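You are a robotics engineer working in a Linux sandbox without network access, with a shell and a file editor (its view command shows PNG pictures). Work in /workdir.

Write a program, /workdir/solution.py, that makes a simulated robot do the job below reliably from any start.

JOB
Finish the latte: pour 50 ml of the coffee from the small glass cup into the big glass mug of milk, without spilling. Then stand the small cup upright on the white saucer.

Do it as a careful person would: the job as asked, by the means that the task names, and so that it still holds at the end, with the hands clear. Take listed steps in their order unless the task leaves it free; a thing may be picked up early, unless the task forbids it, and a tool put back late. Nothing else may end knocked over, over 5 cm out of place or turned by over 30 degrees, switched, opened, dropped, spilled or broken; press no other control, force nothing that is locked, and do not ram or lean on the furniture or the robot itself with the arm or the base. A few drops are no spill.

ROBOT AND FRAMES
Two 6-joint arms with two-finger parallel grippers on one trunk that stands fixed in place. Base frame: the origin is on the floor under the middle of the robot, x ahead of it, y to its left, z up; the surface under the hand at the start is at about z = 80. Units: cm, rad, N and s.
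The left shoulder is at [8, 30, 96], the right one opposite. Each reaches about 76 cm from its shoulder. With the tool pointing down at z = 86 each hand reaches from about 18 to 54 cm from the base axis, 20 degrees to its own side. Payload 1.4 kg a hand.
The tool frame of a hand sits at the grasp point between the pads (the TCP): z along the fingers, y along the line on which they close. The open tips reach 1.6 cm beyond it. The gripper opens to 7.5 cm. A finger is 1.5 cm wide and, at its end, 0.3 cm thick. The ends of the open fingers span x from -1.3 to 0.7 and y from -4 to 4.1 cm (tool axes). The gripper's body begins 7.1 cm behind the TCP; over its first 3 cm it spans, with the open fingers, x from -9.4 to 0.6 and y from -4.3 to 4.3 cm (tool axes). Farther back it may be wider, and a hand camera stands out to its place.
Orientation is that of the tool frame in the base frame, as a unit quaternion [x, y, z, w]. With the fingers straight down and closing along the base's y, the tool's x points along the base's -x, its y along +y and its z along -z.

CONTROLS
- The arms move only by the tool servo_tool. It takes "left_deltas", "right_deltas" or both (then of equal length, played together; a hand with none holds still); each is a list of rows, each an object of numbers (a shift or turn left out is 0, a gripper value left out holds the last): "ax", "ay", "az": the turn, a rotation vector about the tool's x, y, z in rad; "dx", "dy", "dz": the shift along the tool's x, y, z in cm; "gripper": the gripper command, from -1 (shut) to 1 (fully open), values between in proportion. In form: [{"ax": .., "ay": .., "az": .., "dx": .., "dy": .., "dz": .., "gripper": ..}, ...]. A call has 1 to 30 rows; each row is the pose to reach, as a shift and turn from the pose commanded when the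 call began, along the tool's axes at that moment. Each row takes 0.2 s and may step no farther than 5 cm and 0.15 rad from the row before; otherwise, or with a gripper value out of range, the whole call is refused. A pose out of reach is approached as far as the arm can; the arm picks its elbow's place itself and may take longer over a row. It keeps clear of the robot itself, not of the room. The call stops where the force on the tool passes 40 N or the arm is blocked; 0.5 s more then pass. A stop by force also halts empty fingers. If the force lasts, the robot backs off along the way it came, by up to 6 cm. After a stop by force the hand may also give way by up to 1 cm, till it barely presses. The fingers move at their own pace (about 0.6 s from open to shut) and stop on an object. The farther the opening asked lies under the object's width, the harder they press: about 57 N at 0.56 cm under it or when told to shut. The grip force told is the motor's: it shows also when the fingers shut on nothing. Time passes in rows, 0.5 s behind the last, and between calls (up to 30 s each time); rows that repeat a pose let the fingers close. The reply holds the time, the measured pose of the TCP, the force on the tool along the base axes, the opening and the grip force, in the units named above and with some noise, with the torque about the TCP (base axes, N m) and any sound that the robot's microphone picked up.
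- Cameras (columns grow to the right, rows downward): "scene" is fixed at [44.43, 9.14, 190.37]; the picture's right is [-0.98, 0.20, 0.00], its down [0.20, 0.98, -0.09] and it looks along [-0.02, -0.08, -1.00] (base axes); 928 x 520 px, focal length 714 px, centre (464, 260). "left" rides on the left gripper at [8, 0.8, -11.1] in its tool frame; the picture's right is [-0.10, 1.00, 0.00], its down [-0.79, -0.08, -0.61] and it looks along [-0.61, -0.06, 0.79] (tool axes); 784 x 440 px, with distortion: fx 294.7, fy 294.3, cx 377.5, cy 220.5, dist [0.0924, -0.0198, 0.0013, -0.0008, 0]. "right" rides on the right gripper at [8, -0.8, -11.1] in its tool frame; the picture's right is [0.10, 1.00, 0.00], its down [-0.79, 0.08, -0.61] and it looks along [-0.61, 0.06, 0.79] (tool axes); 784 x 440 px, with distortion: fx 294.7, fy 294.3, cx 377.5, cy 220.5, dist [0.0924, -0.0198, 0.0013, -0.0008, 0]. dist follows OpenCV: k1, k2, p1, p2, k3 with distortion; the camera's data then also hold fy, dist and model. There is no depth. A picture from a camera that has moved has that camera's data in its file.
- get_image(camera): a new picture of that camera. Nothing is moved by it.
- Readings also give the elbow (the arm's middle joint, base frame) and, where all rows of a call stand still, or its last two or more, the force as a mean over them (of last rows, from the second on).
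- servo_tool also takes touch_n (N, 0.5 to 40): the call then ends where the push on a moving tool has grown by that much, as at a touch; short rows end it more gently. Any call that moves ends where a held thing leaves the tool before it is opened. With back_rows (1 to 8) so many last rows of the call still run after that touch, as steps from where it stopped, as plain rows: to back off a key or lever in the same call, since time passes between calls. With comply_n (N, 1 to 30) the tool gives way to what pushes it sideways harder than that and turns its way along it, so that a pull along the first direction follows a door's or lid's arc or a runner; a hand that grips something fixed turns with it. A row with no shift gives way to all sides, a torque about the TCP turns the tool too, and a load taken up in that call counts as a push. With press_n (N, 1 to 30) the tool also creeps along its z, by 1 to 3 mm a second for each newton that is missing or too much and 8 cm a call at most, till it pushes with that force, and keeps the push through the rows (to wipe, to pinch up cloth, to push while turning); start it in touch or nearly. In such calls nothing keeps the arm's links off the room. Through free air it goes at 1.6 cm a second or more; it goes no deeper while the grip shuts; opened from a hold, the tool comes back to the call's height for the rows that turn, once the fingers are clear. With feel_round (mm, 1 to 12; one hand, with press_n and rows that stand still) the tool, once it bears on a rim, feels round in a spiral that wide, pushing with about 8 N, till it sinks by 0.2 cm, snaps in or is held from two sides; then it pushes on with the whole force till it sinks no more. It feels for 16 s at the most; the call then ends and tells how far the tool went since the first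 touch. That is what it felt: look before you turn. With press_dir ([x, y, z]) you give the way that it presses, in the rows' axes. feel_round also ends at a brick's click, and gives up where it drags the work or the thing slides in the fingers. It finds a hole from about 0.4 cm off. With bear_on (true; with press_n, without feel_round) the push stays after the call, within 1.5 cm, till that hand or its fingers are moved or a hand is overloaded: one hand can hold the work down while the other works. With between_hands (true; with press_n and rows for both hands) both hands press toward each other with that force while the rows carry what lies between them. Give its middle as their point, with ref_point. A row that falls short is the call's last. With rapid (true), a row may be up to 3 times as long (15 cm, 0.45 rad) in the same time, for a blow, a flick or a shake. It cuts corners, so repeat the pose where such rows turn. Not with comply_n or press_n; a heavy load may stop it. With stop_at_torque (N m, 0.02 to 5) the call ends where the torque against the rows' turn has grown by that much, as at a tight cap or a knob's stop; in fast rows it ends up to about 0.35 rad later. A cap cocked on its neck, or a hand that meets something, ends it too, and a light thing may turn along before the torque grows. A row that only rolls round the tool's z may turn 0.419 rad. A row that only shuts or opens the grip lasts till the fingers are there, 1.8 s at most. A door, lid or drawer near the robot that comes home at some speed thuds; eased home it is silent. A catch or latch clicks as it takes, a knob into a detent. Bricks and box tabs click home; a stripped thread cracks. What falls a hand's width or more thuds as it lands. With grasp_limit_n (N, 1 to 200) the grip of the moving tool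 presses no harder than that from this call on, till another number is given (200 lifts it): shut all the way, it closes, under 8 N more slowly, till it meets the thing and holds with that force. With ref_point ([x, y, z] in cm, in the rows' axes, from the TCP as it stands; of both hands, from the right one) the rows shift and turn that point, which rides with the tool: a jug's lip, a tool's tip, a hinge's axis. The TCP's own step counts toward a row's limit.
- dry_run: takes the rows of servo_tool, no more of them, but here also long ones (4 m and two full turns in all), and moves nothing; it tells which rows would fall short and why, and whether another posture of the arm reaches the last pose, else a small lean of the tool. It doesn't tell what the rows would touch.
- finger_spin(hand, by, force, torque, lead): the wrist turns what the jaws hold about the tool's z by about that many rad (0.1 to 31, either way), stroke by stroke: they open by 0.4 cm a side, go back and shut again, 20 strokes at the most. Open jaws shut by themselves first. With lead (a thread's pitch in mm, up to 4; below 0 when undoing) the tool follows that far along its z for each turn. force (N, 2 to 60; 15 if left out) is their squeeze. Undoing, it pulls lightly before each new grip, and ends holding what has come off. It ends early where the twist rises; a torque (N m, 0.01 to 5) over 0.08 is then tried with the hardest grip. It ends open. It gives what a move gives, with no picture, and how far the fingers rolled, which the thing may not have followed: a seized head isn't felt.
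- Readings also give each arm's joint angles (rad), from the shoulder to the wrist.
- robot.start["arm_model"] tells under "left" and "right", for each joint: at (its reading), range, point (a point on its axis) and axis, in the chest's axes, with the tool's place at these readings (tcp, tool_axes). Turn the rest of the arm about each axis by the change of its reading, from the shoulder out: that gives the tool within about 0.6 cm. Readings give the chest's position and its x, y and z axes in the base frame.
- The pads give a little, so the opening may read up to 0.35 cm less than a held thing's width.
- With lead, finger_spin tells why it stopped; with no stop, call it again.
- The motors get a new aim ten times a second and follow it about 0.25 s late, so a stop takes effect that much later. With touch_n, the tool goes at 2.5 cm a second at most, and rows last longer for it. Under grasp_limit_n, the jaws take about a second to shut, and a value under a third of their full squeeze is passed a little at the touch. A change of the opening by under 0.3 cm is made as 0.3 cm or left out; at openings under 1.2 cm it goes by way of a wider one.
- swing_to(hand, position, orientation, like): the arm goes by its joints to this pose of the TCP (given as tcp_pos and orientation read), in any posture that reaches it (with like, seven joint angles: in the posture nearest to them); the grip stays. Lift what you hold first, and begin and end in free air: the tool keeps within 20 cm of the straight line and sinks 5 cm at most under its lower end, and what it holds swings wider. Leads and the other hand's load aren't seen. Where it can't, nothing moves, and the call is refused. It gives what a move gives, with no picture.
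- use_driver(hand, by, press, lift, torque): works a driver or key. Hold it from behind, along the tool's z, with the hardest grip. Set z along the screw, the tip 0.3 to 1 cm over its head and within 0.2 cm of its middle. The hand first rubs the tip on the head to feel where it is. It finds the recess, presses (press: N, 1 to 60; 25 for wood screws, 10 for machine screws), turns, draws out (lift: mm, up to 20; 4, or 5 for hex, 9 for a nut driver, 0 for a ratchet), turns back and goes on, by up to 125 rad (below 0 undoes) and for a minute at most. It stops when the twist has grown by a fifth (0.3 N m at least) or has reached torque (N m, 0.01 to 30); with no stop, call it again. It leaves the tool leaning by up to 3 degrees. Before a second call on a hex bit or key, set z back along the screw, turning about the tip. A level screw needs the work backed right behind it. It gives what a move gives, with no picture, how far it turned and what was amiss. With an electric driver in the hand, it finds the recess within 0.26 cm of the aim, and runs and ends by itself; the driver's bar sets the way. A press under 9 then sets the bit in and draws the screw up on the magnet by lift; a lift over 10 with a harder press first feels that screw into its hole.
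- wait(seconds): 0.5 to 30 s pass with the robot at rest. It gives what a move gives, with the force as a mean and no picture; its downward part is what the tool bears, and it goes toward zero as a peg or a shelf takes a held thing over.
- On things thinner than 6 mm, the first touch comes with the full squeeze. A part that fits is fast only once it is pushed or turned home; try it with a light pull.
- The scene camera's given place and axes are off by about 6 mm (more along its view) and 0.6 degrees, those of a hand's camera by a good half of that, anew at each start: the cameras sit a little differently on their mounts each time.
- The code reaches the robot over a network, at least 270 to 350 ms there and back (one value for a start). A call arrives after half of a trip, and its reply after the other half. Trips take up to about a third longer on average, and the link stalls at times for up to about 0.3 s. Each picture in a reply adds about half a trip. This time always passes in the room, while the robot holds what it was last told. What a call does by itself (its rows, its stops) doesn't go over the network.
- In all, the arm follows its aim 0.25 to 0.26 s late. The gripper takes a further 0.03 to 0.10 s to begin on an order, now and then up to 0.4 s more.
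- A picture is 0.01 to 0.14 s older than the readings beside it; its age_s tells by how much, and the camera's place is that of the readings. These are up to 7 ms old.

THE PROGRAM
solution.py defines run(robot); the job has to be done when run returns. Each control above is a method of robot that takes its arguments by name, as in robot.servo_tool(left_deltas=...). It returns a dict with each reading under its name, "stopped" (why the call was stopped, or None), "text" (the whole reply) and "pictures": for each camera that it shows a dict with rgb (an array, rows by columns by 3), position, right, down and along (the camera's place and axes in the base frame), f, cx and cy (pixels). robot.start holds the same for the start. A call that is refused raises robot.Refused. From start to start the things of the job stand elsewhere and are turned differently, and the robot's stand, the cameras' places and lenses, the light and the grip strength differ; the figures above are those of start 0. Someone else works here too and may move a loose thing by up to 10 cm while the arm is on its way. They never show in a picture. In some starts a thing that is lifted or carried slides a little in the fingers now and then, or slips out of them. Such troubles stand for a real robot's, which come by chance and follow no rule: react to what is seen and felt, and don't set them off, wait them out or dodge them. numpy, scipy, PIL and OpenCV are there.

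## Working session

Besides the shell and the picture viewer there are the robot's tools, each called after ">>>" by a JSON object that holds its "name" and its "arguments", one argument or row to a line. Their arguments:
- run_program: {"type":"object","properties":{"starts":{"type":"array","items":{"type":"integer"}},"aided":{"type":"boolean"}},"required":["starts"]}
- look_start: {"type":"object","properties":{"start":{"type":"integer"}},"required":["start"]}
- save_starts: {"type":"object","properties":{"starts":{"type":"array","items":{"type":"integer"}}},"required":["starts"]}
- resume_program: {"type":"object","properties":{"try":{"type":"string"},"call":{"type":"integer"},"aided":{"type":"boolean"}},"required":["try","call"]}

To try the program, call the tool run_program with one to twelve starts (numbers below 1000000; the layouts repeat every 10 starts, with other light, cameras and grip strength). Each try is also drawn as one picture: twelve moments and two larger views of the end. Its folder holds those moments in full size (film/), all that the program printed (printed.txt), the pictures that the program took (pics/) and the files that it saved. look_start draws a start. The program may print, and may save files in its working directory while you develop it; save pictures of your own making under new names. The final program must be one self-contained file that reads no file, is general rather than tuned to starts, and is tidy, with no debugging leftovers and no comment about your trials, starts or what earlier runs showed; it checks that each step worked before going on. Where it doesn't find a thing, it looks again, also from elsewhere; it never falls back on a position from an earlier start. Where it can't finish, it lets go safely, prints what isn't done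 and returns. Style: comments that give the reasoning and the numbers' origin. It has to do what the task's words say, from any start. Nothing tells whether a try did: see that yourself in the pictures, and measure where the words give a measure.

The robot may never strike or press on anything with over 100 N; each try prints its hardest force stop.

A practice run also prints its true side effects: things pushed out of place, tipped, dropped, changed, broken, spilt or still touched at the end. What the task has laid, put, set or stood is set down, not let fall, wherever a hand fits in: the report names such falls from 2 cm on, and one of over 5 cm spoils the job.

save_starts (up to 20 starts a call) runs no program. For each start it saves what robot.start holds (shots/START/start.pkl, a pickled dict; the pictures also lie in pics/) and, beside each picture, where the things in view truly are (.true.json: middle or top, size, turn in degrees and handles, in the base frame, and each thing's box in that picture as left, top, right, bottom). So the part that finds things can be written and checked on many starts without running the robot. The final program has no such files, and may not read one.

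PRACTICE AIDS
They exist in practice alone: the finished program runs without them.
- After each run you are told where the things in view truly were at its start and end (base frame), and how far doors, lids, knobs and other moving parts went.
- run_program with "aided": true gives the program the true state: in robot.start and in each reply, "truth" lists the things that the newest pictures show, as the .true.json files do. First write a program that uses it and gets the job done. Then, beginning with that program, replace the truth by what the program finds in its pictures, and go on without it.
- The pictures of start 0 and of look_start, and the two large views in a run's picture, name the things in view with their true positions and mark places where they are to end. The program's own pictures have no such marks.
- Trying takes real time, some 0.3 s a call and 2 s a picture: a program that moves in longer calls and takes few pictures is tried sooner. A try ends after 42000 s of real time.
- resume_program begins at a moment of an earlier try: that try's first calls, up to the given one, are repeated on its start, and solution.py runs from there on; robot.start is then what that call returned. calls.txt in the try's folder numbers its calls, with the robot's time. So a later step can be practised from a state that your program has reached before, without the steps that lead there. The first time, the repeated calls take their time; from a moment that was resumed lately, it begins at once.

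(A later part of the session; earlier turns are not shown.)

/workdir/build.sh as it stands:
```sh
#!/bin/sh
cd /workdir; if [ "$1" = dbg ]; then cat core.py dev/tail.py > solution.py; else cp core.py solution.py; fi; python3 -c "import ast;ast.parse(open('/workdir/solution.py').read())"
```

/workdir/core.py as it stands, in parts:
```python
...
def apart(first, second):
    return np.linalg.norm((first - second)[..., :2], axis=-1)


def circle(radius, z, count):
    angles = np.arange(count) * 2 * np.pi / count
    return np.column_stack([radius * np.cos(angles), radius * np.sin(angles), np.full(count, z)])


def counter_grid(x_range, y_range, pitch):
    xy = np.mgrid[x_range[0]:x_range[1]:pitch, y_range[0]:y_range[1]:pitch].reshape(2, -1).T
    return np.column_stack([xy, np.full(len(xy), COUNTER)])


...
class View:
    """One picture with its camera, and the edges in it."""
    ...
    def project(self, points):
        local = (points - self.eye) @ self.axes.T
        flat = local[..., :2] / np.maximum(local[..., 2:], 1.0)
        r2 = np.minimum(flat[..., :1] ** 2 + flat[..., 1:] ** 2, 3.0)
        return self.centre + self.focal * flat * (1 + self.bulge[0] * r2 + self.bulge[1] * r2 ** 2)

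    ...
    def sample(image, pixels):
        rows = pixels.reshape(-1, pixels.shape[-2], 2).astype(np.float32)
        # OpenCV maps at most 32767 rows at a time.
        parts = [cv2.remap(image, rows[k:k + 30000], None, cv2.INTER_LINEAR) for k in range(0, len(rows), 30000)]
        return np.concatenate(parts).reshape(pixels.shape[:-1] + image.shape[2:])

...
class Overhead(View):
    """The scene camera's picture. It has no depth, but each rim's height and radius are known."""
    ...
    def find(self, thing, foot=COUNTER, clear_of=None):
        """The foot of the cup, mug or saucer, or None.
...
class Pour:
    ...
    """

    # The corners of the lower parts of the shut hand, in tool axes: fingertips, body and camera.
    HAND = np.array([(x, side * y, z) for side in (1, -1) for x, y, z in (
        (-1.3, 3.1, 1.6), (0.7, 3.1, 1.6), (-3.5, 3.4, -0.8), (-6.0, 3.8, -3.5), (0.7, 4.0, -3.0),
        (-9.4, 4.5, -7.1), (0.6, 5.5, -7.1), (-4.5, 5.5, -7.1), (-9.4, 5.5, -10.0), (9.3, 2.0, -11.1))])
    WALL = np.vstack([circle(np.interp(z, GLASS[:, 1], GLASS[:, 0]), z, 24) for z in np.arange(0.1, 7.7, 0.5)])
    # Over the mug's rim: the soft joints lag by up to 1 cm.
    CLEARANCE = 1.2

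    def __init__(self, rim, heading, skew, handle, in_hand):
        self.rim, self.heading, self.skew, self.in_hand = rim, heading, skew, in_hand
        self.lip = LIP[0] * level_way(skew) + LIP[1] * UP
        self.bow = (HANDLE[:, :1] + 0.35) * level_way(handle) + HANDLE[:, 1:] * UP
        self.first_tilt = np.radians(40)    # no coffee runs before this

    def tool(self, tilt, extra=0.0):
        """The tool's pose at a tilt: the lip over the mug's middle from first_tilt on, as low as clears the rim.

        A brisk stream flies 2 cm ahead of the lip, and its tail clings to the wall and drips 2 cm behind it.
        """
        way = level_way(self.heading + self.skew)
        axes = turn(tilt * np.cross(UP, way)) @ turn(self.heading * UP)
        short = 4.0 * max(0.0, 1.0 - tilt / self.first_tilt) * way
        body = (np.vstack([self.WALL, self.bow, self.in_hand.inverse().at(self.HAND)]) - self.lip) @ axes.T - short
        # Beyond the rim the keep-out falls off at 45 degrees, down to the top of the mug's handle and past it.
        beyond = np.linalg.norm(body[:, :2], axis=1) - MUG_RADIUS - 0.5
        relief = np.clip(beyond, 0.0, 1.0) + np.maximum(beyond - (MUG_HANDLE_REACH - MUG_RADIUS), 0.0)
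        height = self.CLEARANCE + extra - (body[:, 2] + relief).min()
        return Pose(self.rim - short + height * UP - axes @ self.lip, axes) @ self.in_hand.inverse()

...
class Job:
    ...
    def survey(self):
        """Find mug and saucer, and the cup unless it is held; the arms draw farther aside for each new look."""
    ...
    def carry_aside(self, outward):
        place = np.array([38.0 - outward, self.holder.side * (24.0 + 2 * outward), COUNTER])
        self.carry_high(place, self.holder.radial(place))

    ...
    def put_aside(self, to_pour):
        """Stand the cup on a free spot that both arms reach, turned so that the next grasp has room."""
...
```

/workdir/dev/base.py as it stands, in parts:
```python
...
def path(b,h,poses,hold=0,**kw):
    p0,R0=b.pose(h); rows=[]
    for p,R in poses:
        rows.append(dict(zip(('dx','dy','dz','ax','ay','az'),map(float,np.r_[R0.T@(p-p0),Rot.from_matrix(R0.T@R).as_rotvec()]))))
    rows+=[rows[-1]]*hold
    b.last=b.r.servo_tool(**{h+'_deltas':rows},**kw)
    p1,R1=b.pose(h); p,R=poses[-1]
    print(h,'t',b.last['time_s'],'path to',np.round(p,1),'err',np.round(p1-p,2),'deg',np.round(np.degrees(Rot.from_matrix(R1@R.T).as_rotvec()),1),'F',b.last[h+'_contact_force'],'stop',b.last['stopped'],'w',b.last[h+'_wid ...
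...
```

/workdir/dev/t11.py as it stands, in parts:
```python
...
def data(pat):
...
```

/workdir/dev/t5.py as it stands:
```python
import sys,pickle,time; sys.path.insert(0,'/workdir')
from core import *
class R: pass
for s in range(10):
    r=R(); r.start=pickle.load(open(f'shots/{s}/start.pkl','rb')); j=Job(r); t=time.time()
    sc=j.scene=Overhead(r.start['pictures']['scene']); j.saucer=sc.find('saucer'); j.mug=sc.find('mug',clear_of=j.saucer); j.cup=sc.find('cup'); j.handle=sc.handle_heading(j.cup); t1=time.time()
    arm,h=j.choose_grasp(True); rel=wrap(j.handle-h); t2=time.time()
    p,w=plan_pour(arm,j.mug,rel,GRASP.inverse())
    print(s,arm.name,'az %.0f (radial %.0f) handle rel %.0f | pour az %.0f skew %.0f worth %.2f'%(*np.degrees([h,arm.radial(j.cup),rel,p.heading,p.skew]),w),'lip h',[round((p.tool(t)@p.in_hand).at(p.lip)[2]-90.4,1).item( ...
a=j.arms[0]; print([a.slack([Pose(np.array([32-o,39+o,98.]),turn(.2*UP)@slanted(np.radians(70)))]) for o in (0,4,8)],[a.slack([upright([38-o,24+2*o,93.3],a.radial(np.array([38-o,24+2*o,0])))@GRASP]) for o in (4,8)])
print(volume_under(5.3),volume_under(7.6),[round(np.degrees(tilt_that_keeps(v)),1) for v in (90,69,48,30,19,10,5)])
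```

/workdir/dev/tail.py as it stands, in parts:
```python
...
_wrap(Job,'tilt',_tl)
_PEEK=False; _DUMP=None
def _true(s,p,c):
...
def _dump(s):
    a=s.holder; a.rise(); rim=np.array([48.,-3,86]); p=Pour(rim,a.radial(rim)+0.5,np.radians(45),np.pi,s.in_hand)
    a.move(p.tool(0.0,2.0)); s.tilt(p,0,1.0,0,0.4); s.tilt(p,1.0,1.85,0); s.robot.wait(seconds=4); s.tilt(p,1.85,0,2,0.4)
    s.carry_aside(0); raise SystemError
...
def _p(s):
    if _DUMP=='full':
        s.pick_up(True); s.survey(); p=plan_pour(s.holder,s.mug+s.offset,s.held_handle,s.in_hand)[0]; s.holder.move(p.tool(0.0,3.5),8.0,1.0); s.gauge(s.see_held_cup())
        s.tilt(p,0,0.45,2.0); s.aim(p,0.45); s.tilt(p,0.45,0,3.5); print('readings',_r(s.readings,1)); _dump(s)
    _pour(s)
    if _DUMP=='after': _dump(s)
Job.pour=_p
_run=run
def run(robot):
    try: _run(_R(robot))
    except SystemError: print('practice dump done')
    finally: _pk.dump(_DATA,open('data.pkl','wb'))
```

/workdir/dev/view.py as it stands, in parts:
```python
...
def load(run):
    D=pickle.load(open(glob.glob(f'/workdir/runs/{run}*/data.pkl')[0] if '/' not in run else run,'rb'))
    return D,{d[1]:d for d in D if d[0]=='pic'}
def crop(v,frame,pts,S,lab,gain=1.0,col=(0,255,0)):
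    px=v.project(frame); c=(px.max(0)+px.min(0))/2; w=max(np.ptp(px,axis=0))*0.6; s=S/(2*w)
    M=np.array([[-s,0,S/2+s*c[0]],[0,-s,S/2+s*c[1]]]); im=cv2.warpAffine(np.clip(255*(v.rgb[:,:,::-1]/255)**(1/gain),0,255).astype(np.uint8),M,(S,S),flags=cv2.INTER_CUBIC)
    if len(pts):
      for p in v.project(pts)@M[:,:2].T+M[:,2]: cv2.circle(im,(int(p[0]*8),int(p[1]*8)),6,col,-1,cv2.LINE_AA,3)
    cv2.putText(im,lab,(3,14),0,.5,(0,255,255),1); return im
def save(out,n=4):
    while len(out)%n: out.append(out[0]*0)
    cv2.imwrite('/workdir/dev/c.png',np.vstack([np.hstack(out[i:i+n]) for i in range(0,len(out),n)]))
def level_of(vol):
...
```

View /workdir/runs/004_start0/film.png

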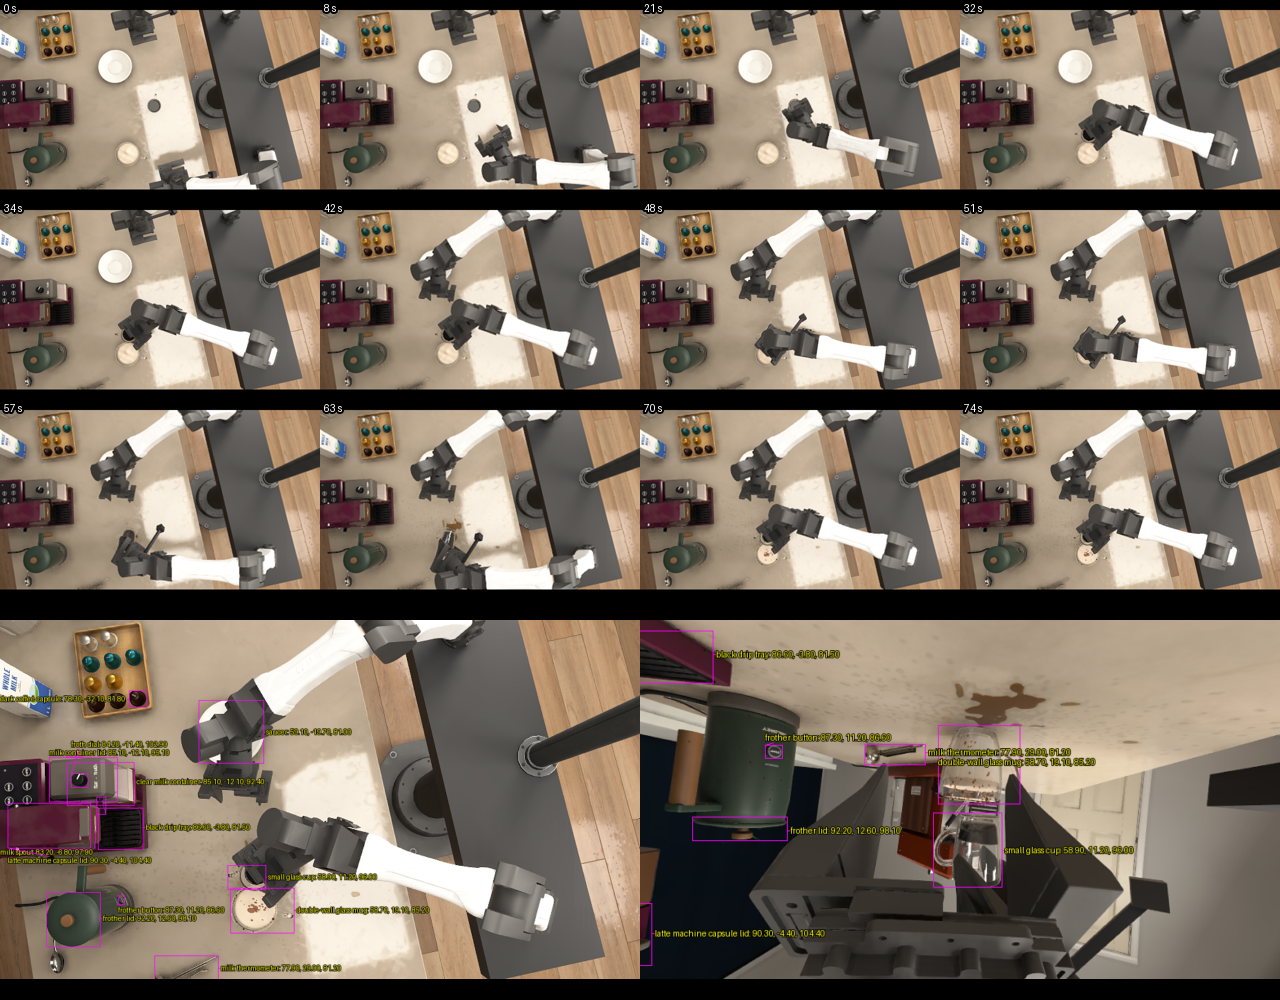

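```bash
cd /workdir; cat > dev/area.py <<'E'
"""stain area (cm2) on the counter around the mug: last scene picture against the first"""
import sys,glob; sys.path.insert(0,'/workdir/dev')
from view import *
for run in sys.argv[1].split(','):
  res=[]
  for f in sorted(glob.glob(f'/workdir/runs/{run}*/data.pkl')):
    D,P=load(f); S=[d for d in D if d[0]=='pic' and d[2]=='scene']; a,b=Overhead(S[0][3]),Overhead(S[-1][3])
    sau=b.find('saucer'); m=b.find('mug',clear_of=sau); m0=a.find('mug',clear_of=a.find('saucer')); cup=a.find('cup')
    g=counter_grid((m[0]-17,m[0]+17),(m[1]-17,m[1]+17),0.1); g=g[apart(g,m)<17]; px=b.project(g)
    mask=np.zeros(b.shade.shape,np.float32)
    for c,r,h in ((m,4.9,10.4),(m0,4.9,10.4),(cup,5.5,8)):
        cv2.fillConvexPoly(mask,cv2.convexHull(b.project(c+np.vstack([circle(r,h,24),circle(r*.7,0,24)])).astype(np.int32)),1)
    def tint(v): x=cv2.GaussianBlur(v.rgb,(0,0),0.7)+5; return np.log(x[...,0]/x[...,2])
    d=tint(b)-tint(a); dd=b.sample(d,px[:,None])[:,0]; ok=b.sample(mask,px[:,None])[:,0]<0.1; dd-=np.median(dd[ok])
    res.append((f.split('/')[-2].split('start')[1],round(((dd>0.17)&ok).sum()*0.01,1)))
  print(run,' '.join(f'{s}:{v}' for s,v in res),'mean %.2f'%np.mean([v for s,v in res]))
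E
python3 dev/area.py 012,016,020; grep -h "TRUE" runs/01[34]*/log.txt | cut -c1-200 | head -20
```

```text
012 1:0.0 2:0.0 3:0.0 mean 0.00
016 6:1.6 7:1.4 8:1.9 9:0.0 mean 1.23
020 12:2.1 15:4.4 18:0.0 28:1.8 38:2.9 39:1.7 mean 2.15
 140.0 TILT heading 15 skew 45 30.0->63.9 reached 63.2 lip-mug [0.21, -0.08, 3.62] TRUE tilt 63 lip [-0.6, -0.8, 3.6] gap 1.7
 159.2 TILT heading 15 skew 45 30.0->71.5 reached 70.8 lip-mug [0.25, 0.22, 2.76] TRUE tilt 69 lip [-0.2, -0.5, 2.8] gap 1.3
 178.7 TILT heading 15 skew 45 30.0->72.9 reached 71.9 lip-mug [0.31, 0.02, 3.22] TRUE tilt 72 lip [-0.4, -0.6, 3.0] gap 1.8
 194.0 TILT heading -10 skew 45 0.0->57.3 reached 56.2 lip-mug [0.01, -0.2, 4.49] TRUE tilt 54 lip [-18.8, -9.7, -0.6] gap 16.3
 198.3 TILT heading -10 skew 45 57.3->106.0 reached 105.4 lip-mug [0.02, -0.28, 3.16] TRUE tilt 104 lip [-18.9, -10.3, -1.7] gap 15.2
  63.5 TILT heading 17 skew 45 30.0->64.9 reached 64.4 lip-mug [0.15, -0.32, 4.28] TRUE tilt 64 lip [-0.9, -0.9, 4.0] gap 2.2
  82.4 TILT heading 17 skew 45 30.0->73.8 reached 73.1 lip-mug [0.34, 0.02, 3.45] TRUE tilt 73 lip [-0.3, -0.6, 3.2] gap 2.1
 102.8 TILT heading 17 skew 45 30.0->77.2 reached 76.5 lip-mug [0.12, -0.08, 3.07] TRUE tilt 78 lip [-0.6, -0.5, 2.7] gap 2.0
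 119.0 TILT heading -10 skew 45 0.0->57.3 reached 56.4 lip-mug [-0.08, -0.32, 4.99] TRUE tilt 59 lip [-20.9, -8.4, -0.3] gap 17.7
 123.5 TILT heading -10 skew 45 57.3->106.0 reached 105.2 lip-mug [0.13, -0.15, 3.69] TRUE tilt 107 lip [-20.9, -8.9, -1.4] gap 16.4
  89.8 TILT heading 20 skew 45 30.0->64.1 reached 63.2 lip-mug [0.32, 0.02, 4.03] TRUE tilt 63 lip [-0.5, -0.7, 4.1] gap 2.1
 125.7 TILT heading 20 skew 45 30.0->73.4 reached 72.4 lip-mug [0.27, -0.01, 3.32] TRUE tilt 72 lip [-0.7, -0.6, 3.5] gap 2.3
 160.7 TILT heading -10 skew 45 0.0->57.3 reached 56.4 lip-mug [0.24, -0.32, 4.43] TRUE tilt 56 lip [-21.5, -14.7, -0.9] gap 20.8
 165.1 TILT heading -10 skew 45 57.3->106.0 reached 105.3 lip-mug [0.14, -0.18, 3.28] TRUE tilt 105 lip [-21.7, -14.9, -1.8] gap 19.7
 186.7 TILT heading -57 skew -53 30.0->63.9 reached 63.1 lip-mug [0.29, 0.16, 4.1] TRUE tilt 61 lip [-1.2, -0.2, 3.6] gap 1.7
 226.4 TILT heading -57 skew -53 30.0->76.5 reached 75.7 lip-mug [0.24, 0.0, 3.4] TRUE tilt 73 lip [-1.2, -0.4, 3.3] gap 2.3
 263.3 TILT heading -10 skew 45 0.0->57.3 reached 56.1 lip-mug [-0.04, -0.11, 4.16] TRUE tilt 58 lip [-13.8, 2.9, 0.4] gap 9.5
 267.8 TILT heading -10 skew 45 57.3->106.0 reached 104.9 lip-mug [0.1, -0.15, 2.61] TRUE tilt 106 lip [-13.2, 3.1, -1.0] gap 8.1
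```

```bash
cd /workdir; python3 - <<'E'
s=open('core.py').read()
def rep(a,b):
    global s
    assert s.count(a)==1,(s.count(a),a); s=s.replace(a,b)
rep('''        """The tool's pose at a tilt: the lip over the mug's middle from first_tilt on, as low as clears the rim.

        A brisk stream flies 2 cm ahead of the lip, and its tail clings to the wall and drips 2 cm behind it.
        """''','''        """The tool's pose at a tilt, as low as clears the rim; from first_tilt on the lip is just past the mug's middle.

        The stream flies up to 2 cm ahead of the lip, while its tail clings to the wall and drips off
        as far as 4.5 cm behind it. Before first_tilt the cup stays back, so that the camera sees the mug.
        """''')
rep('''        short = 4.0 * max(0.0, 1.0 - tilt / self.first_tilt) * way
''','''        short = np.interp(tilt, (0.0, self.first_tilt), (4.5, -self.AHEAD)) * way
''')
rep('''    CLEARANCE = 1.2
''','''    CLEARANCE = 1.2
    AHEAD = 1.3
''')
open('core.py','w').write(s)
t=open('dev/tail.py').read()
t=t.replace("    if _DUMP=='after': _dump(s)\n","    if _DUMP=='after': _dump(s)\n    if _STOP: s.carry_aside(6); s.survey(); s.put_aside(False); s.survey(); raise SystemError\n").replace("_PEEK=False; _DUMP=None","_PEEK=False; _DUMP=None; _STOP=True").replace("print('practice dump done')","print('study ends here')")
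t=t.replace("s.carry_aside(6); s.survey(); s.put_aside(False); s.survey(); raise","s.carry_aside(8); s.survey(); raise")
open('dev/tail.py','w').write(t)
E
./build.sh dbg; python3 dev/t5.py | cut -c1-140 | head -10
```

```text
0 left az -80 (radial -35) handle rel -28 | pour az 18 skew 45 worth 0.29 lip h [8.3, 7.2, 5.8, 4.3, 2.9, 2.2] saucer [False, True] 3.3 0.7
1 left az -51 (radial -46) handle rel -174 | pour az 27 skew 45 worth 0.30 lip h [8.3, 7.2, 5.8, 4.3, 2.9, 2.2] saucer [False, True] 3.2 1.0
2 left az -4 (radial -34) handle rel -173 | pour az 17 skew 45 worth 0.30 lip h [8.3, 7.2, 5.8, 4.3, 2.9, 2.2] saucer [False, True] 3.2 0.8
3 left az 37 (radial -28) handle rel -163 | pour az 19 skew 45 worth 0.30 lip h [8.3, 7.2, 5.8, 4.3, 2.9, 2.2] saucer [True, True] 3.0 0.5
4 left az -19 (radial -34) handle rel -23 | pour az 15 skew 45 worth 0.25 lip h [8.3, 7.2, 5.8, 4.3, 2.9, 2.2] saucer [False, True] 3.2 1.1
5 left az -96 (radial -36) handle rel 162 | pour az 32 skew 45 worth 0.30 lip h [8.3, 7.2, 5.8, 4.3, 2.9, 2.2] saucer [False, True] 3.5 1.0
6 left az -69 (radial -29) handle rel -177 | pour az 21 skew 45 worth 0.30 lip h [8.3, 7.2, 5.8, 4.3, 2.9, 2.2] saucer [False, True] 3.3 0.8
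7 left az -95 (radial -40) handle rel -25 | pour az 2 skew 53 worth 0.19 lip h [8.3, 7.2, 5.8, 4.3, 3.0, 2.3] saucer [False, True] 3.1 2.9
8 left az -23 (radial -18) handle rel -172 | pour az 23 skew 45 worth 0.30 lip h [8.3, 7.2, 5.8, 4.3, 2.9, 2.2] saucer [True, True] 3.0 0.6
9 left az -65 (radial -30) handle rel 170 | pour az 26 skew 45 worth 0.30 lip h [8.3, 7.2, 5.8, 4.3, 2.9, 2.2] saucer [False, True] 3.0 0.9
```

>>> {"name": "run_program", "arguments": {
  "starts": [15,28,12,39],
  "aided": true
}}

```text
start 15: the program ran to its end; ended at 131 s after 54 calls; force stops 0; side effects: espresso glass is still touched; picture: runs/021_start15/film.png
truly, at the start (base frame, cm): small glass cup middle [40.0, 6.7, 83.8], turned 70.0 degrees; double-wall glass mug middle [60.0, 14.7, 85.2], turned -96.0 degrees; saucer middle [49.8, -21.9, 81.0], turned 72.0 degrees; steam machine drip tray middle [59.2, 48.3, 82.8], turned -55.0 degrees; steam wand middle [62.1, 45.8, 94.0], turned to 0.0 degrees (shut 0.0, open 72.0); folding cup shelf middle [55.1, 52.9, 94.5], turned to 92.0 degrees (shut 0.0, open 92.0); steam machine brew button middle [58.8, 44.7, 103.1], slid to -0.0 (shut 0.0, open 0.2); cup size dial middle [58.2, 44.5, 106.3], turned to -50.0 degrees (shut -50.0, open 50.0); dark coffee capsule middle [73.3, -32.1, 81.8], turned -38.0 degrees; steam machine power switch middle [69.2, 48.2, 87.3], turned to 22.0 degrees (shut -22.0, open 22.0); decaf coffee capsule middle [72.4, -41.6, 81.8], turned 55.0 degrees; milk thermometer middle [72.9, 29.0, 81.2], turned 103.0 degrees; steam machine capsule lid middle [62.7, 50.8, 110.5], turned to -0.0 degrees (shut 0.0, open 100.0); dark coffee capsule middle [77.8, -32.5, 81.8], turned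 62.0 degrees; mild coffee capsule middle [77.7, -36.9, 81.8], turned 104.0 degrees; wooden capsule tray middle [77.5, -39.5, 80.9], turned -93.0 degrees
truly, at the end (base frame, cm): small glass cup middle [29.0, 39.4, 98.0], turned -172.0 degrees; double-wall glass mug middle [60.0, 14.7, 85.2], turned -96.0 degrees; saucer middle [49.8, -21.9, 81.0], turned 72.0 degrees; folding cup shelf middle [55.1, 52.9, 94.5], turned to 92.0 degrees (shut 0.0, open 92.0); steam machine brew button middle [58.8, 44.7, 103.1], slid to -0.0 (shut 0.0, open 0.2); cup size dial middle [58.2, 44.5, 106.3], turned to -50.0 degrees (shut -50.0, open 50.0); used vanilla coffee capsule middle [56.7, 38.7, 81.4], turned -86.0 degrees; steam wand middle [62.1, 45.8, 94.0], turned to 0.0 degrees (shut 0.0, open 72.0); steam machine drip tray middle [59.2, 48.3, 82.8], turned -55.0 degrees; steam machine capsule lid middle [62.7, 50.8, 110.5], turned to -0.0 degrees (shut 0.0, open 100.0); steam machine power switch middle [69.2, 48.2, 87.3], turned to 22.0 degrees (shut -22.0, open 22.0); steam lever middle [67.1, 62.3, 103.0], turned to -0.0 degrees (shut 0.0, open 70.0); steam espresso machine middle [71.4, 56.8, 95.6], turned -55.0 degrees; decaf coffee capsule middle [72.4, -41.6, 81.8], turned 55.0 degrees
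truly, parts that move: steam wand turns from 0 (shut) to 72 (open) degrees: 0 at the start, 0 to 0 on the way, 0 at the end; folding cup shelf turns from 0 (shut) to 92 (open) degrees: 92 at the start, 92 to 92 on the way, 92 at the end; steam machine brew button slides from 0 (shut) to 2 (open) mm: -0 at the start, -0 to -0 on the way, -0 at the end; cup size dial turns from -50 (shut) to 50 (open) degrees: -50 at the start, -50 to -50 on the way, -50 at the end; steam machine power switch turns from -22 (shut) to 22 (open) degrees: 22 at the start, 22 to 22 on the way, 22 at the end; steam machine capsule lid turns from 0 (shut) to 100 (open) degrees: -0 at the start, -0 to -0 on the way, -0 at the end; steam lever turns from 0 (shut) to 70 (open) degrees: -0 at the start, -0 to -0 on the way, -0 at the end; milk spout turns from 0 (shut) to 75 (open) degrees: 0 at the start, 0 to 0 on the way, 0 at the end
27.8 ml poured, 42.4 ml left in the cup
50.6 ml poured, 19.6 ml left in the cup
study ends here

start 28: the program ran to its end; ended at 113 s after 49 calls; force stops 0; side effects: espresso glass is still touched; picture: runs/021_start28/film.png
truly, at the start (base frame, cm): small glass cup middle [34.1, 21.6, 83.8], turned 170.0 degrees; double-wall glass mug middle [52.0, 25.1, 85.2], turned 155.0 degrees; saucer middle [55.8, -12.1, 81.0], turned 15.0 degrees; used vanilla coffee capsule middle [51.7, 43.7, 81.4], turned -86.0 degrees; steam wand middle [57.1, 50.8, 94.0], turned to 0.0 degrees (shut 0.0, open 72.0); steam machine drip tray middle [54.2, 53.3, 82.8], turned -55.0 degrees; steam machine brew button middle [53.8, 49.7, 103.1], slid to -0.0 (shut 0.0, open 0.2); decaf coffee capsule middle [67.4, -36.6, 81.8], turned 55.0 degrees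; dark coffee capsule middle [68.3, -27.1, 81.8], turned -38.0 degrees; cup size dial middle [53.2, 49.5, 106.3], turned to -50.0 degrees (shut -50.0, open 50.0); folding cup shelf middle [50.1, 57.9, 94.5], turned to 92.0 degrees (shut 0.0, open 92.0); milk thermometer middle [67.9, 34.0, 81.2], turned 103.0 degrees; mild coffee capsule middle [72.7, -31.9, 81.8], turned 104.0 degrees; dark coffee capsule middle [72.8, -27.5, 81.8], turned 62.0 degrees; steam machine power switch middle [64.2, 53.2, 87.3], turned to 22.0 degrees (shut -22.0, open 22.0); decaf coffee capsule middle [72.3, -36.8, 81.8], turned -180.0 degrees
truly, at the end (base frame, cm): small glass cup middle [28.9, 39.3, 99.2], turned -151.0 degrees; double-wall glass mug middle [52.0, 25.1, 85.2], turned 156.0 degrees; saucer middle [55.8, -12.1, 81.0], turned 15.0 degrees; steam machine brew button middle [53.8, 49.7, 103.1], slid to -0.0 (shut 0.0, open 0.2); cup size dial middle [53.2, 49.5, 106.3], turned to -50.0 degrees (shut -50.0, open 50.0); folding cup shelf middle [50.1, 57.9, 94.5], turned to 92.0 degrees (shut 0.0, open 92.0); used vanilla coffee capsule middle [51.7, 43.7, 81.4], turned -86.0 degrees; steam wand middle [57.1, 50.8, 94.0], turned to 0.0 degrees (shut 0.0, open 72.0); steam machine drip tray middle [54.2, 53.3, 82.8], turned -55.0 degrees; steam machine capsule lid middle [57.7, 55.8, 110.5], turned to -0.0 degrees (shut 0.0, open 100.0); steam machine power switch middle [64.2, 53.2, 87.3], turned to 22.0 degrees (shut -22.0, open 22.0); decaf coffee capsule middle [67.4, -36.6, 81.8], turned 55.0 degrees; dark coffee capsule middle [68.3, -27.1, 81.8], turned -38.0 degrees; steam espresso machine middle [66.4, 61.8, 95.6], turned -55.0 degrees; steam lever middle [62.1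, 67.3, 103.0], turned to -0.0 degrees (shut 0.0, open 70.0); vanilla coffee capsule middle [72.2, -41.9, 81.8], turned 105.0 degrees
truly, parts that move: steam wand turns from 0 (shut) to 72 (open) degrees: 0 at the start, 0 to 0 on the way, 0 at the end; steam machine brew button slides from 0 (shut) to 2 (open) mm: -0 at the start, -0 to -0 on the way, -0 at the end; cup size dial turns from -50 (shut) to 50 (open) degrees: -50 at the start, -50 to -50 on the way, -50 at the end; folding cup shelf turns from 0 (shut) to 92 (open) degrees: 92 at the start, 92 to 92 on the way, 92 at the end; steam machine power switch turns from -22 (shut) to 22 (open) degrees: 22 at the start, 22 to 22 on the way, 22 at the end; steam machine capsule lid turns from 0 (shut) to 100 (open) degrees: -0 at the start, -0 to -0 on the way, -0 at the end; steam lever turns from 0 (shut) to 70 (open) degrees: -0 at the start, -0 to -0 on the way, -0 at the end; frother button slides from 0 (shut) to 2 (open) mm: -0 at the start, -0 to -0 on the way, -0 at the end
34.0 ml poured, 36.2 ml left in the cup
50.1 ml poured, 20.2 ml left in the cup
study ends here

start 12: the program ran to its end; ended at 112 s after 49 calls; force stops 0; side effects: espresso glass is still touched; picture: runs/021_start12/film.png
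truly, at the start (base frame, cm): small glass cup middle [37.7, 7.2, 83.8], turned 178.0 degrees; double-wall glass mug middle [55.4, 17.2, 85.2], turned -173.0 degrees; saucer middle [51.8, -20.6, 81.0], turned -7.0 degrees; used vanilla coffee capsule middle [56.7, 38.7, 81.4], turned -86.0 degrees; steam machine drip tray middle [59.2, 48.3, 82.8], turned -55.0 degrees; steam wand middle [62.1, 45.8, 94.0], turned to 0.0 degrees (shut 0.0, open 72.0); steam machine brew button middle [58.8, 44.7, 103.1], slid to -0.0 (shut 0.0, open 0.2); folding cup shelf middle [55.1, 52.9, 94.5], turned to 92.0 degrees (shut 0.0, open 92.0); cup size dial middle [58.2, 44.5, 106.3], turned to -50.0 degrees (shut -50.0, open 50.0); dark coffee capsule middle [73.3, -32.1, 81.8], turned -38.0 degrees; decaf coffee capsule middle [72.4, -41.6, 81.8], turned 55.0 degrees; milk thermometer middle [72.9, 29.0, 81.2], turned 103.0 degrees; steam machine capsule lid middle [62.7, 50.8, 110.5], turned to -0.0 degrees (shut 0.0, open 100.0); dark coffee capsule middle [77.8, -32.5, 81.8], turned 62.0 degrees; mild coffee capsule middle [77.7, -36.9, 81.8], turned 104.0 degrees; wooden capsule tray middle [77.5, -39.5, 80.9], turned -93.0 degrees
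truly, at the end (base frame, cm): small glass cup middle [28.6, 39.4, 99.6], turned -156.0 degrees; double-wall glass mug middle [55.4, 17.2, 85.2], turned -173.0 degrees; saucer middle [51.8, -20.6, 81.0], turned -7.0 degrees; folding cup shelf middle [55.1, 52.9, 94.5], turned to 92.0 degrees (shut 0.0, open 92.0); cup size dial middle [58.2, 44.5, 106.3], turned to -50.0 degrees (shut -50.0, open 50.0); steam machine brew button middle [58.8, 44.7, 103.1], slid to -0.0 (shut 0.0, open 0.2); used vanilla coffee capsule middle [56.7, 38.7, 81.4], turned -86.0 degrees; steam wand middle [62.1, 45.8, 94.0], turned to 0.0 degrees (shut 0.0, open 72.0); steam machine drip tray middle [59.2, 48.3, 82.8], turned -55.0 degrees; steam machine capsule lid middle [62.7, 50.8, 110.5], turned to -0.0 degrees (shut 0.0, open 100.0); steam machine power switch middle [69.2, 48.2, 87.3], turned to 22.0 degrees (shut -22.0, open 22.0); decaf coffee capsule middle [72.4, -41.6, 81.8], turned 55.0 degrees
truly, parts that move: steam wand turns from 0 (shut) to 72 (open) degrees: 0 at the start, 0 to 0 on the way, 0 at the end; steam machine brew button slides from 0 (shut) to 2 (open) mm: -0 at the start, -0 to -0 on the way, -0 at the end; folding cup shelf turns from 0 (shut) to 92 (open) degrees: 92 at the start, 92 to 92 on the way, 92 at the end; cup size dial turns from -50 (shut) to 50 (open) degrees: -50 at the start, -50 to -50 on the way, -50 at the end; steam machine capsule lid turns from 0 (shut) to 100 (open) degrees: -0 at the start, -0 to -0 on the way, -0 at the end; frother button slides from 0 (shut) to 2 (open) mm: -0 at the start, -0 to -0 on the way, -0 at the end; milk spout turns from 0 (shut) to 75 (open) degrees: 0 at the start, 0 to 0 on the way, 0 at the end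; froth dial turns from -60 (shut) to 60 (open) degrees: 60 at the start, 60 to 60 on the way, 60 at the end
29.4 ml poured, 39.7 ml left in the cup
49.6 ml poured, 19.5 ml left in the cup
study ends here

start 39: the program ran to its end; ended at 125 s after 58 calls; force stops 0; side effects: espresso glass is still touched; picture: runs/021_start39/film.png
truly, at the start (base frame, cm): small glass cup middle [42.0, 9.4, 83.8], turned 99.0 degrees; double-wall glass mug middle [58.1, 27.3, 85.2], turned 39.0 degrees; saucer middle [62.4, -14.9, 81.0], turned 20.0 degrees; steam machine drip tray middle [64.2, 53.3, 82.8], turned -55.0 degrees; steam wand middle [67.1, 50.8, 94.0], turned to 0.0 degrees (shut 0.0, open 72.0); folding cup shelf middle [60.1, 57.9, 94.5], turned to 92.0 degrees (shut 0.0, open 92.0); decaf coffee capsule middle [77.4, -36.6, 81.8], turned 55.0 degrees; dark coffee capsule middle [78.3, -27.1, 81.8], turned -38.0 degrees; steam machine power switch middle [74.2, 53.2, 87.3], turned to 22.0 degrees (shut -22.0, open 22.0); milk thermometer middle [77.9, 34.0, 81.2], turned 103.0 degrees; mild coffee capsule middle [82.7, -31.9, 81.8], turned 104.0 degrees; decaf coffee capsule middle [82.3, -36.8, 81.8], turned -180.0 degrees; dark coffee capsule middle [82.8, -27.5, 81.8], turned 62.0 degrees; wooden capsule tray middle [82.5, -34.5, 80.9], turned -93.0 degrees; vanilla coffee capsule middle [82.2, -41.9, 81.8], turned 105.0 degrees
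truly, at the end (base frame, cm): small glass cup middle [28.8, 39.9, 99.5], turned -159.0 degrees; double-wall glass mug middle [58.1, 27.3, 85.2], turned 39.0 degrees; saucer middle [62.4, -14.9, 81.0], turned 20.0 degrees; pressure gauge needle middle [60.7, 53.8, 106.3], turned to 0.0 degrees (shut -3.0, open 273.0); cup size dial middle [63.2, 49.5, 106.3], turned to -50.0 degrees (shut -50.0, open 50.0); folding cup shelf middle [60.1, 57.9, 94.5], turned to 92.0 degrees (shut 0.0, open 92.0); steam machine brew button middle [63.8, 49.7, 103.1], slid to -0.0 (shut 0.0, open 0.2); used vanilla coffee capsule middle [61.7, 43.7, 81.4], turned -86.0 degrees; steam wand middle [67.1, 50.8, 94.0], turned to 0.0 degrees (shut 0.0, open 72.0); steam machine drip tray middle [64.2, 53.3, 82.8], turned -55.0 degrees; steam machine capsule lid middle [67.7, 55.8, 110.5], turned to -0.0 degrees (shut 0.0, open 100.0)
truly, parts that move: steam wand turns from 0 (shut) to 72 (open) degrees: 0 at the start, 0 to 0 on the way, 0 at the end; folding cup shelf turns from 0 (shut) to 92 (open) degrees: 92 at the start, 92 to 92 on the way, 92 at the end; steam machine power switch turns from -22 (shut) to 22 (open) degrees: 22 at the start, 22 to 22 on the way, 22 at the end; milk spout turns from 0 (shut) to 75 (open) degrees: 0 at the start, 0 to 0 on the way, 0 at the end; frother button slides from 0 (shut) to 2 (open) mm: -0 at the start, -0 to -0 on the way, -0 at the end; froth dial turns from -60 (shut) to 60 (open) degrees: 60 at the start, 60 to 60 on the way, 60 at the end; latte machine capsule lid turns from 0 (shut) to 85 (open) degrees: -0 at the start, -0 to -0 on the way, -0 at the end; steam machine brew button slides from 0 (shut) to 2 (open) mm: -0 at the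 start, -0 to -0 on the way, -0 at the end
27.4 ml poured, 42.1 ml left in the cup
49.2 ml poured, 20.3 ml left in the cup
study ends here
```

```bash
cd /workdir; python3 dev/area.py 021; python3 dev/sum.py 021 | grep -E "scores|TILT|tcp"; cat > dev/t20.py <<'E'
"""the hand's last picture over the mug, and the overhead view of the mug, per try"""
import sys,glob; sys.path.insert(0,'/workdir/dev')
from view import *
a,b=[],[]
for run in sys.argv[1].split(','):
  for f in sorted(glob.glob(f'/workdir/runs/{run}*/data.pkl')):
    D,P=load(f); rim=[d for d in D if d[0]=='fit' and d[2]=='aim'][-1][4][0]; k=[d for d in D if d[0]=='level'][-1][1]
    a.append(crop(View(P[k][3]),np.vstack([rim+circle(5,0,12),rim+[0,0,7],rim-[0,0,5]]),[],400,f.split('/')[-2],1.3))
    v=Overhead([d for d in D if d[0]=='pic' and d[2]=='scene'][-1][3]); m=v.find('mug',clear_of=v.find('saucer')); b.append(crop(v,m+circle(15,3,12),[],400,''))
save(sum([a[i:i+4]+[a[0]*0]*(4-len(a[i:i+4]))+b[i:i+4]+[a[0]*0]*(4-len(a[i:i+4])) for i in range(0,len(a),4)],[]),4)
E
python3 dev/t20.py 021
```

```text
021 12:0.0 15:0.8 28:0.1 39:0.1 mean 0.25
  scores {'approach': (4, 0.61, 0.66), 'see_held_cup': (12, 0.55, 0.69), 'aim': (2, 0.6, 0.65)}
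   69.2 TILT heading 17 skew 45 26.0->64.4 reached 63.8 lip-mug [0.93, 1.13, 4.01]
   90.5 TILT heading 17 skew 45 26.0->75.2 reached 74.0 lip-mug [0.99, 1.25, 3.14]
   tcp in cup x -0.35 -0.21 z 3.16 3.27 rot 1.1
  scores {'approach': (3, 0.62, 0.68), 'see_held_cup': (14, 0.55, 0.69), 'aim': (4, 0.59, 0.62)}
   84.3 TILT heading 31 skew 45 26.0->63.8 reached 63.7 lip-mug [0.56, 1.19, 4.85]
   109.0 TILT heading 31 skew 45 26.0->75.3 reached 75.0 lip-mug [0.54, 1.39, 4.58]
   tcp in cup x -0.31 0.05 z 3.11 3.22 rot 2.5
  scores {'approach': (4, 0.56, 0.65), 'see_held_cup': (12, 0.59, 0.68), 'aim': (2, 0.59, 0.65)}
   68.3 TILT heading 24 skew 45 26.0->63.9 reached 63.1 lip-mug [0.62, 1.29, 4.15]
   90.3 TILT heading 24 skew 45 26.0->72.3 reached 71.6 lip-mug [0.86, 1.15, 3.44]
   tcp in cup x -0.57 -0.33 z 3.14 3.23 rot 0.7
  scores {'approach': (5, 0.64, 0.73), 'see_held_cup': (13, 0.57, 0.69), 'aim': (3, 0.63, 0.65)}
   81.1 TILT heading 24 skew 45 26.0->64.2 reached 63.3 lip-mug [0.78, 1.28, 3.96]
   101.8 TILT heading 24 skew 45 26.0->76.0 reached 75.1 lip-mug [0.8, 1.07, 3.2]
   tcp in cup x -0.42 -0.08 z 3.55 3.62 rot 1.1
```

View /workdir/dev/c.png

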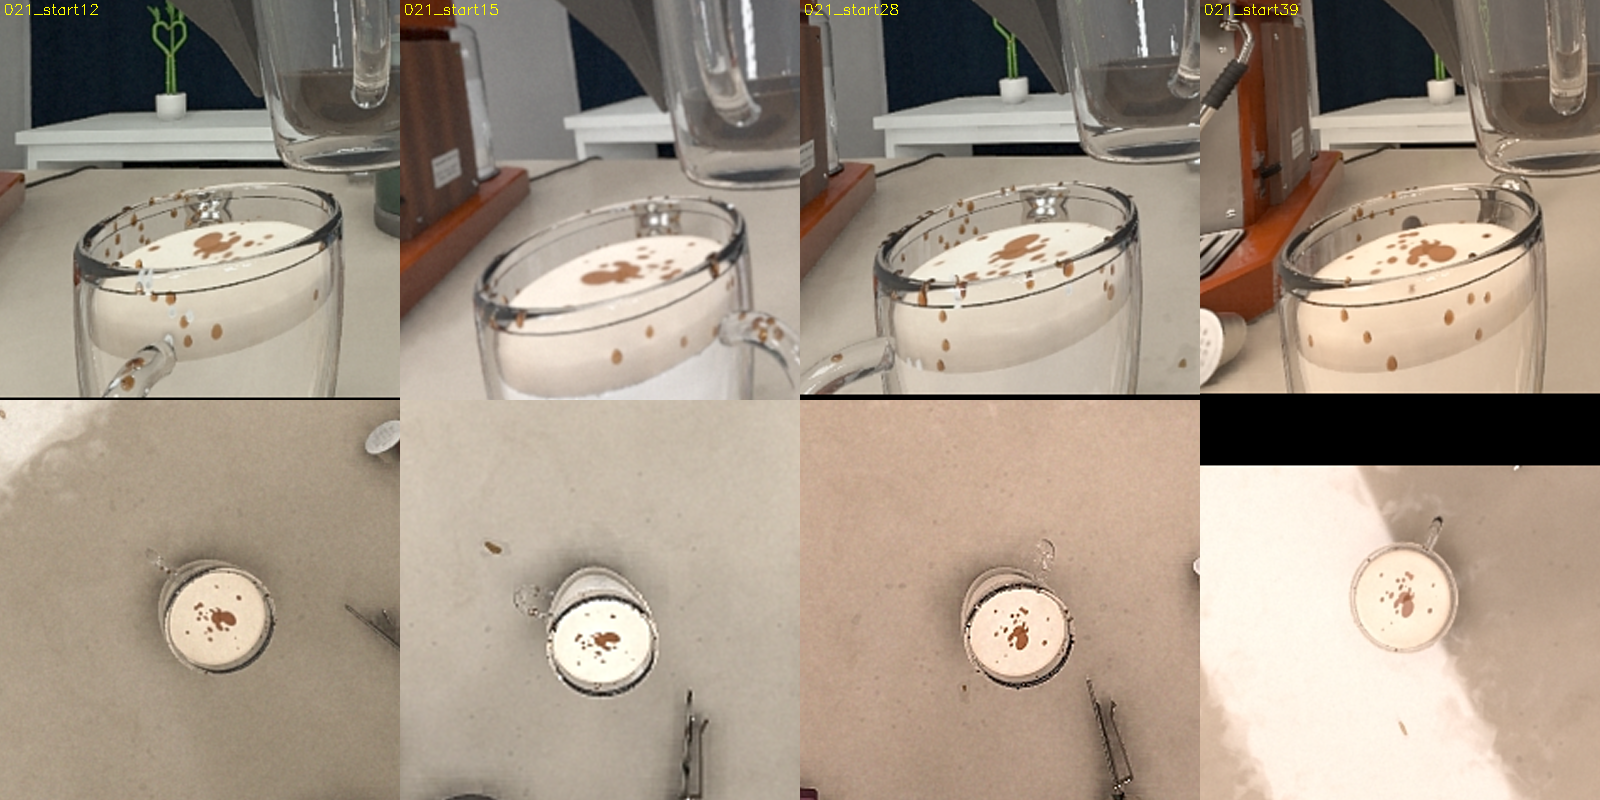

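```bash
cd /workdir; sed -i 's/    AHEAD = 1.3/    AHEAD = 1.2/' core.py; sed -i 's/_STOP=True/_STOP=False/' dev/tail.py; ./build.sh dbg; awk '$1>44 && $1<72' runs/020_start12/log.txt | cut -c1-200; grep -B8 -A12 "5\.[5-9]\]\|6\.[0-9]*\], 'rot'" runs/013_start4/log.txt | grep -E "SEE|lift|rise" | cut -c1-160 | head; awk '$1>76 && $1<87' runs/020_start38/log.txt | grep -E "FIT|SEE" | cut -c1-200
```

```text
  45.2 # 24 left 2 grip<pick_up<pour<_p [38.85, 7.36, 83.18] w 5.26 53.9 F [1.3, -1.9, -0.1] 
  45.2 FIT 25 see_held_cup score 0.61 at [38.92, 7.53, 79.58] d [0.03, -0.05, -0.09] lean [0.1, -0.2, -0.0] [([37.7, 7.2, 83.8], 178.0, 0)]
  45.2 SEE_HELD_CUP ('tcp in cup', [-0.12, -0.15, 3.55], 'rot', [0.1, 0.7, 0.2])
  45.2 LEVEL 25 69.1 0.86
  49.3 # 26 left 6 move<lift<pick_up [38.14, 8.08, 86.05] w 5.44 55.9 F [2.4, -1.4, 0.0] 
  49.3 FIT 27 see_held_cup score 0.24 at [38.15, 8.35, 81.88] d [0.07, -0.02, -0.63] lean [-1.0, -1.1, 0.0] [([38.0, 7.9, 84.0], 177.0, 16)]
  49.3 FIT 27 see_held_cup score 0.53 at [40.73, 8.37, 79.46] d [2.64, -0.01, -1.55] lean [1.4, -3.2, -0.2] [([38.0, 7.9, 84.0], 177.0, 16)]
  49.3 SEE_HELD_CUP ('tcp in cup', [-2.57, -0.02, 6.6], 'rot', [-1.5, 3.7, 0.2])
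  52.1 # 28 left 2 move<set_down<lift [38.4, 8.01, 85.82] w 5.44 56.0 F [2.2, -3.2, -0.6] 
  53.5 # 29 left 2 move<set_down<lift [38.52, 8.0, 85.75] w 5.44 55.6 F [0.3, -3.1, 0.1] 
  54.8 # 30 left 2 move<set_down<lift [38.63, 8.1, 85.72] w 5.44 55.6 F [-2.2, -0.2, 3.3] 
  56.1 # 31 left 2 move<set_down<lift [38.05, 8.82, 85.82] w 5.44 56.1 F [-1.3, 0.5, -0.3] 
  57.4 # 32 left 1 release<set_down<lift<pick_up [38.27, 8.65, 86.3] w 7.49 0.0 F [-0.8, 0.3, -2.1] 
  60.3 # 33 left 10 move<back_off<set_down [32.37, 9.22, 94.26] w 7.49 0.2 F [-0.6, 3.0, -2.8] 
  61.8 # 34 left 3 move<rise<back_off [32.46, 9.12, 98.39] w 7.49 0.1 F [-0.5, 1.6, -2.8] 
  65.6 # 35 left 15 move<park<survey [32.14, 38.94, 99.52] w 7.49 0.0 F [-1.0, -1.7, -2.0] 
  65.6 SURVEY [[39.7, 8.7, 80.0], [56.2, 18.3, 80.0], [51.1, -19.2, 80.0], 171.0]
  65.6 CHOOSE_GRASP ('left', -7, 'handle rel', 178)
 115.2 SEE_HELD_CUP ('tcp in cup', [0.08, -0.04, 3.87], 'rot', [0.1, 0.6, 0.2])
 120.9 # 65 left 9 move<rise<pick_up [40.89, 0.96, 96.81] w 5.31 51.0 F [-0.4, 1.3, -4.5] 
 120.9 SEE_HELD_CUP ('tcp in cup', [0.08, -0.05, 3.88], 'rot', [0.1, 0.7, 0.2])
 132.6 SEE_HELD_CUP ('tcp in cup', [0.05, -0.05, 3.93], 'rot', [0.3, 0.7, 0.2])
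 135.7 SEE_HELD_CUP ('tcp in cup', [0.04, -0.09, 3.91], 'rot', [0.2, 0.8, 0.2])
 146.5 SEE_HELD_CUP ('tcp in cup', [0.07, -0.11, 3.93], 'rot', [0.1, 0.8, 0.2])
 150.8 SEE_HELD_CUP ('tcp in cup', [0.04, -0.12, 3.89], 'rot', [0.1, 0.8, 0.2])
 153.8 SEE_HELD_CUP ('tcp in cup', [0.03, -0.11, 3.9], 'rot', [0.0, 0.7, 0.2])
  76.9 FIT 38 see_held_cup score 0.64 at [50.37, 17.56, 94.69] d [-0.09, -0.02, -0.05] lean [0.5, -0.7, 0.0] [([49.6, 17.3, 98.4], -145.0, 1)]
  76.9 SEE_HELD_CUP ('tcp in cup', [-0.58, 0.07, 2.37], 'rot', [-0.8, 4.2, -0.0])
  81.6 FIT 40 see_held_cup score 0.59 at [49.98, 16.9, 93.49] d [0.19, 0.09, 0.07] lean [0.2, -0.5, 0.2] [([49.6, 17.9, 97.3], -148.0, 25)]
  81.6 SEE_HELD_CUP ('tcp in cup', [-0.64, 0.08, 2.33], 'rot', [-0.8, 4.4, -0.0])
  81.6 FIT 40 aim score 0.57 at [52.5, 23.69, 90.89] d [-0.37, -0.29, 0.28] lean [0.4, 0.3, 0.0] [([49.6, 17.9, 97.3], -148.0, 25)]
```

```bash
cd /workdir; python3 dev/view.py 020_start12 cup 25 27; cp dev/c.png dev/c1.png; python3 - <<'E'
import sys; sys.path.insert(0,'/workdir/dev')
from view import *
D,P=load('020_start12'); a=cv2.imread('dev/c1.png')
b=np.hstack([np.array(P[k][3]['rgb'])[::-1,::-1,::-1] for k in (25,27)])
cv2.imwrite('dev/c.png',np.vstack([np.pad(a,((0,0),(0,b.shape[1]-a.shape[1]),(0,0))),b]))
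E
grep SEE_HELD runs/020_start38/log.txt | head -12 | cut -c1-120
```

```text
  38.7 SEE_HELD_CUP ('tcp in cup', [-0.23, 0.05, 3.23], 'rot', [0.6, -1.0, -0.0])
  42.3 SEE_HELD_CUP ('tcp in cup', [-0.26, 0.11, 3.18], 'rot', [0.6, -0.9, -0.0])
  46.7 SEE_HELD_CUP ('tcp in cup', [-0.27, 0.13, 3.17], 'rot', [0.6, -0.7, -0.0])
  56.2 SEE_HELD_CUP ('tcp in cup', [-0.32, 0.11, 3.17], 'rot', [0.4, -0.4, -0.0])
  61.0 SEE_HELD_CUP ('tcp in cup', [-0.39, 0.12, 3.12], 'rot', [0.4, -0.4, -0.0])
  70.2 SEE_HELD_CUP ('tcp in cup', [-0.51, 0.07, 3.01], 'rot', [-0.8, 2.0, -0.0])
  73.5 SEE_HELD_CUP ('tcp in cup', [-0.63, 0.07, 2.35], 'rot', [-0.7, 3.9, -0.0])
  76.9 SEE_HELD_CUP ('tcp in cup', [-0.58, 0.07, 2.37], 'rot', [-0.8, 4.2, -0.0])
  81.6 SEE_HELD_CUP ('tcp in cup', [-0.64, 0.08, 2.33], 'rot', [-0.8, 4.4, -0.0])
 106.6 SEE_HELD_CUP ('tcp in cup', [-0.79, 0.2, 2.01], 'rot', [-1.1, 4.9, -0.0])
 114.6 SEE_HELD_CUP ('tcp in cup', [-0.79, 0.21, 2.03], 'rot', [-1.3, 5.0, -0.0])
 174.5 SEE_HELD_CUP ('tcp in cup', [-0.23, 0.11, 3.09], 'rot', [0.1, 0.8, -0.2])
```

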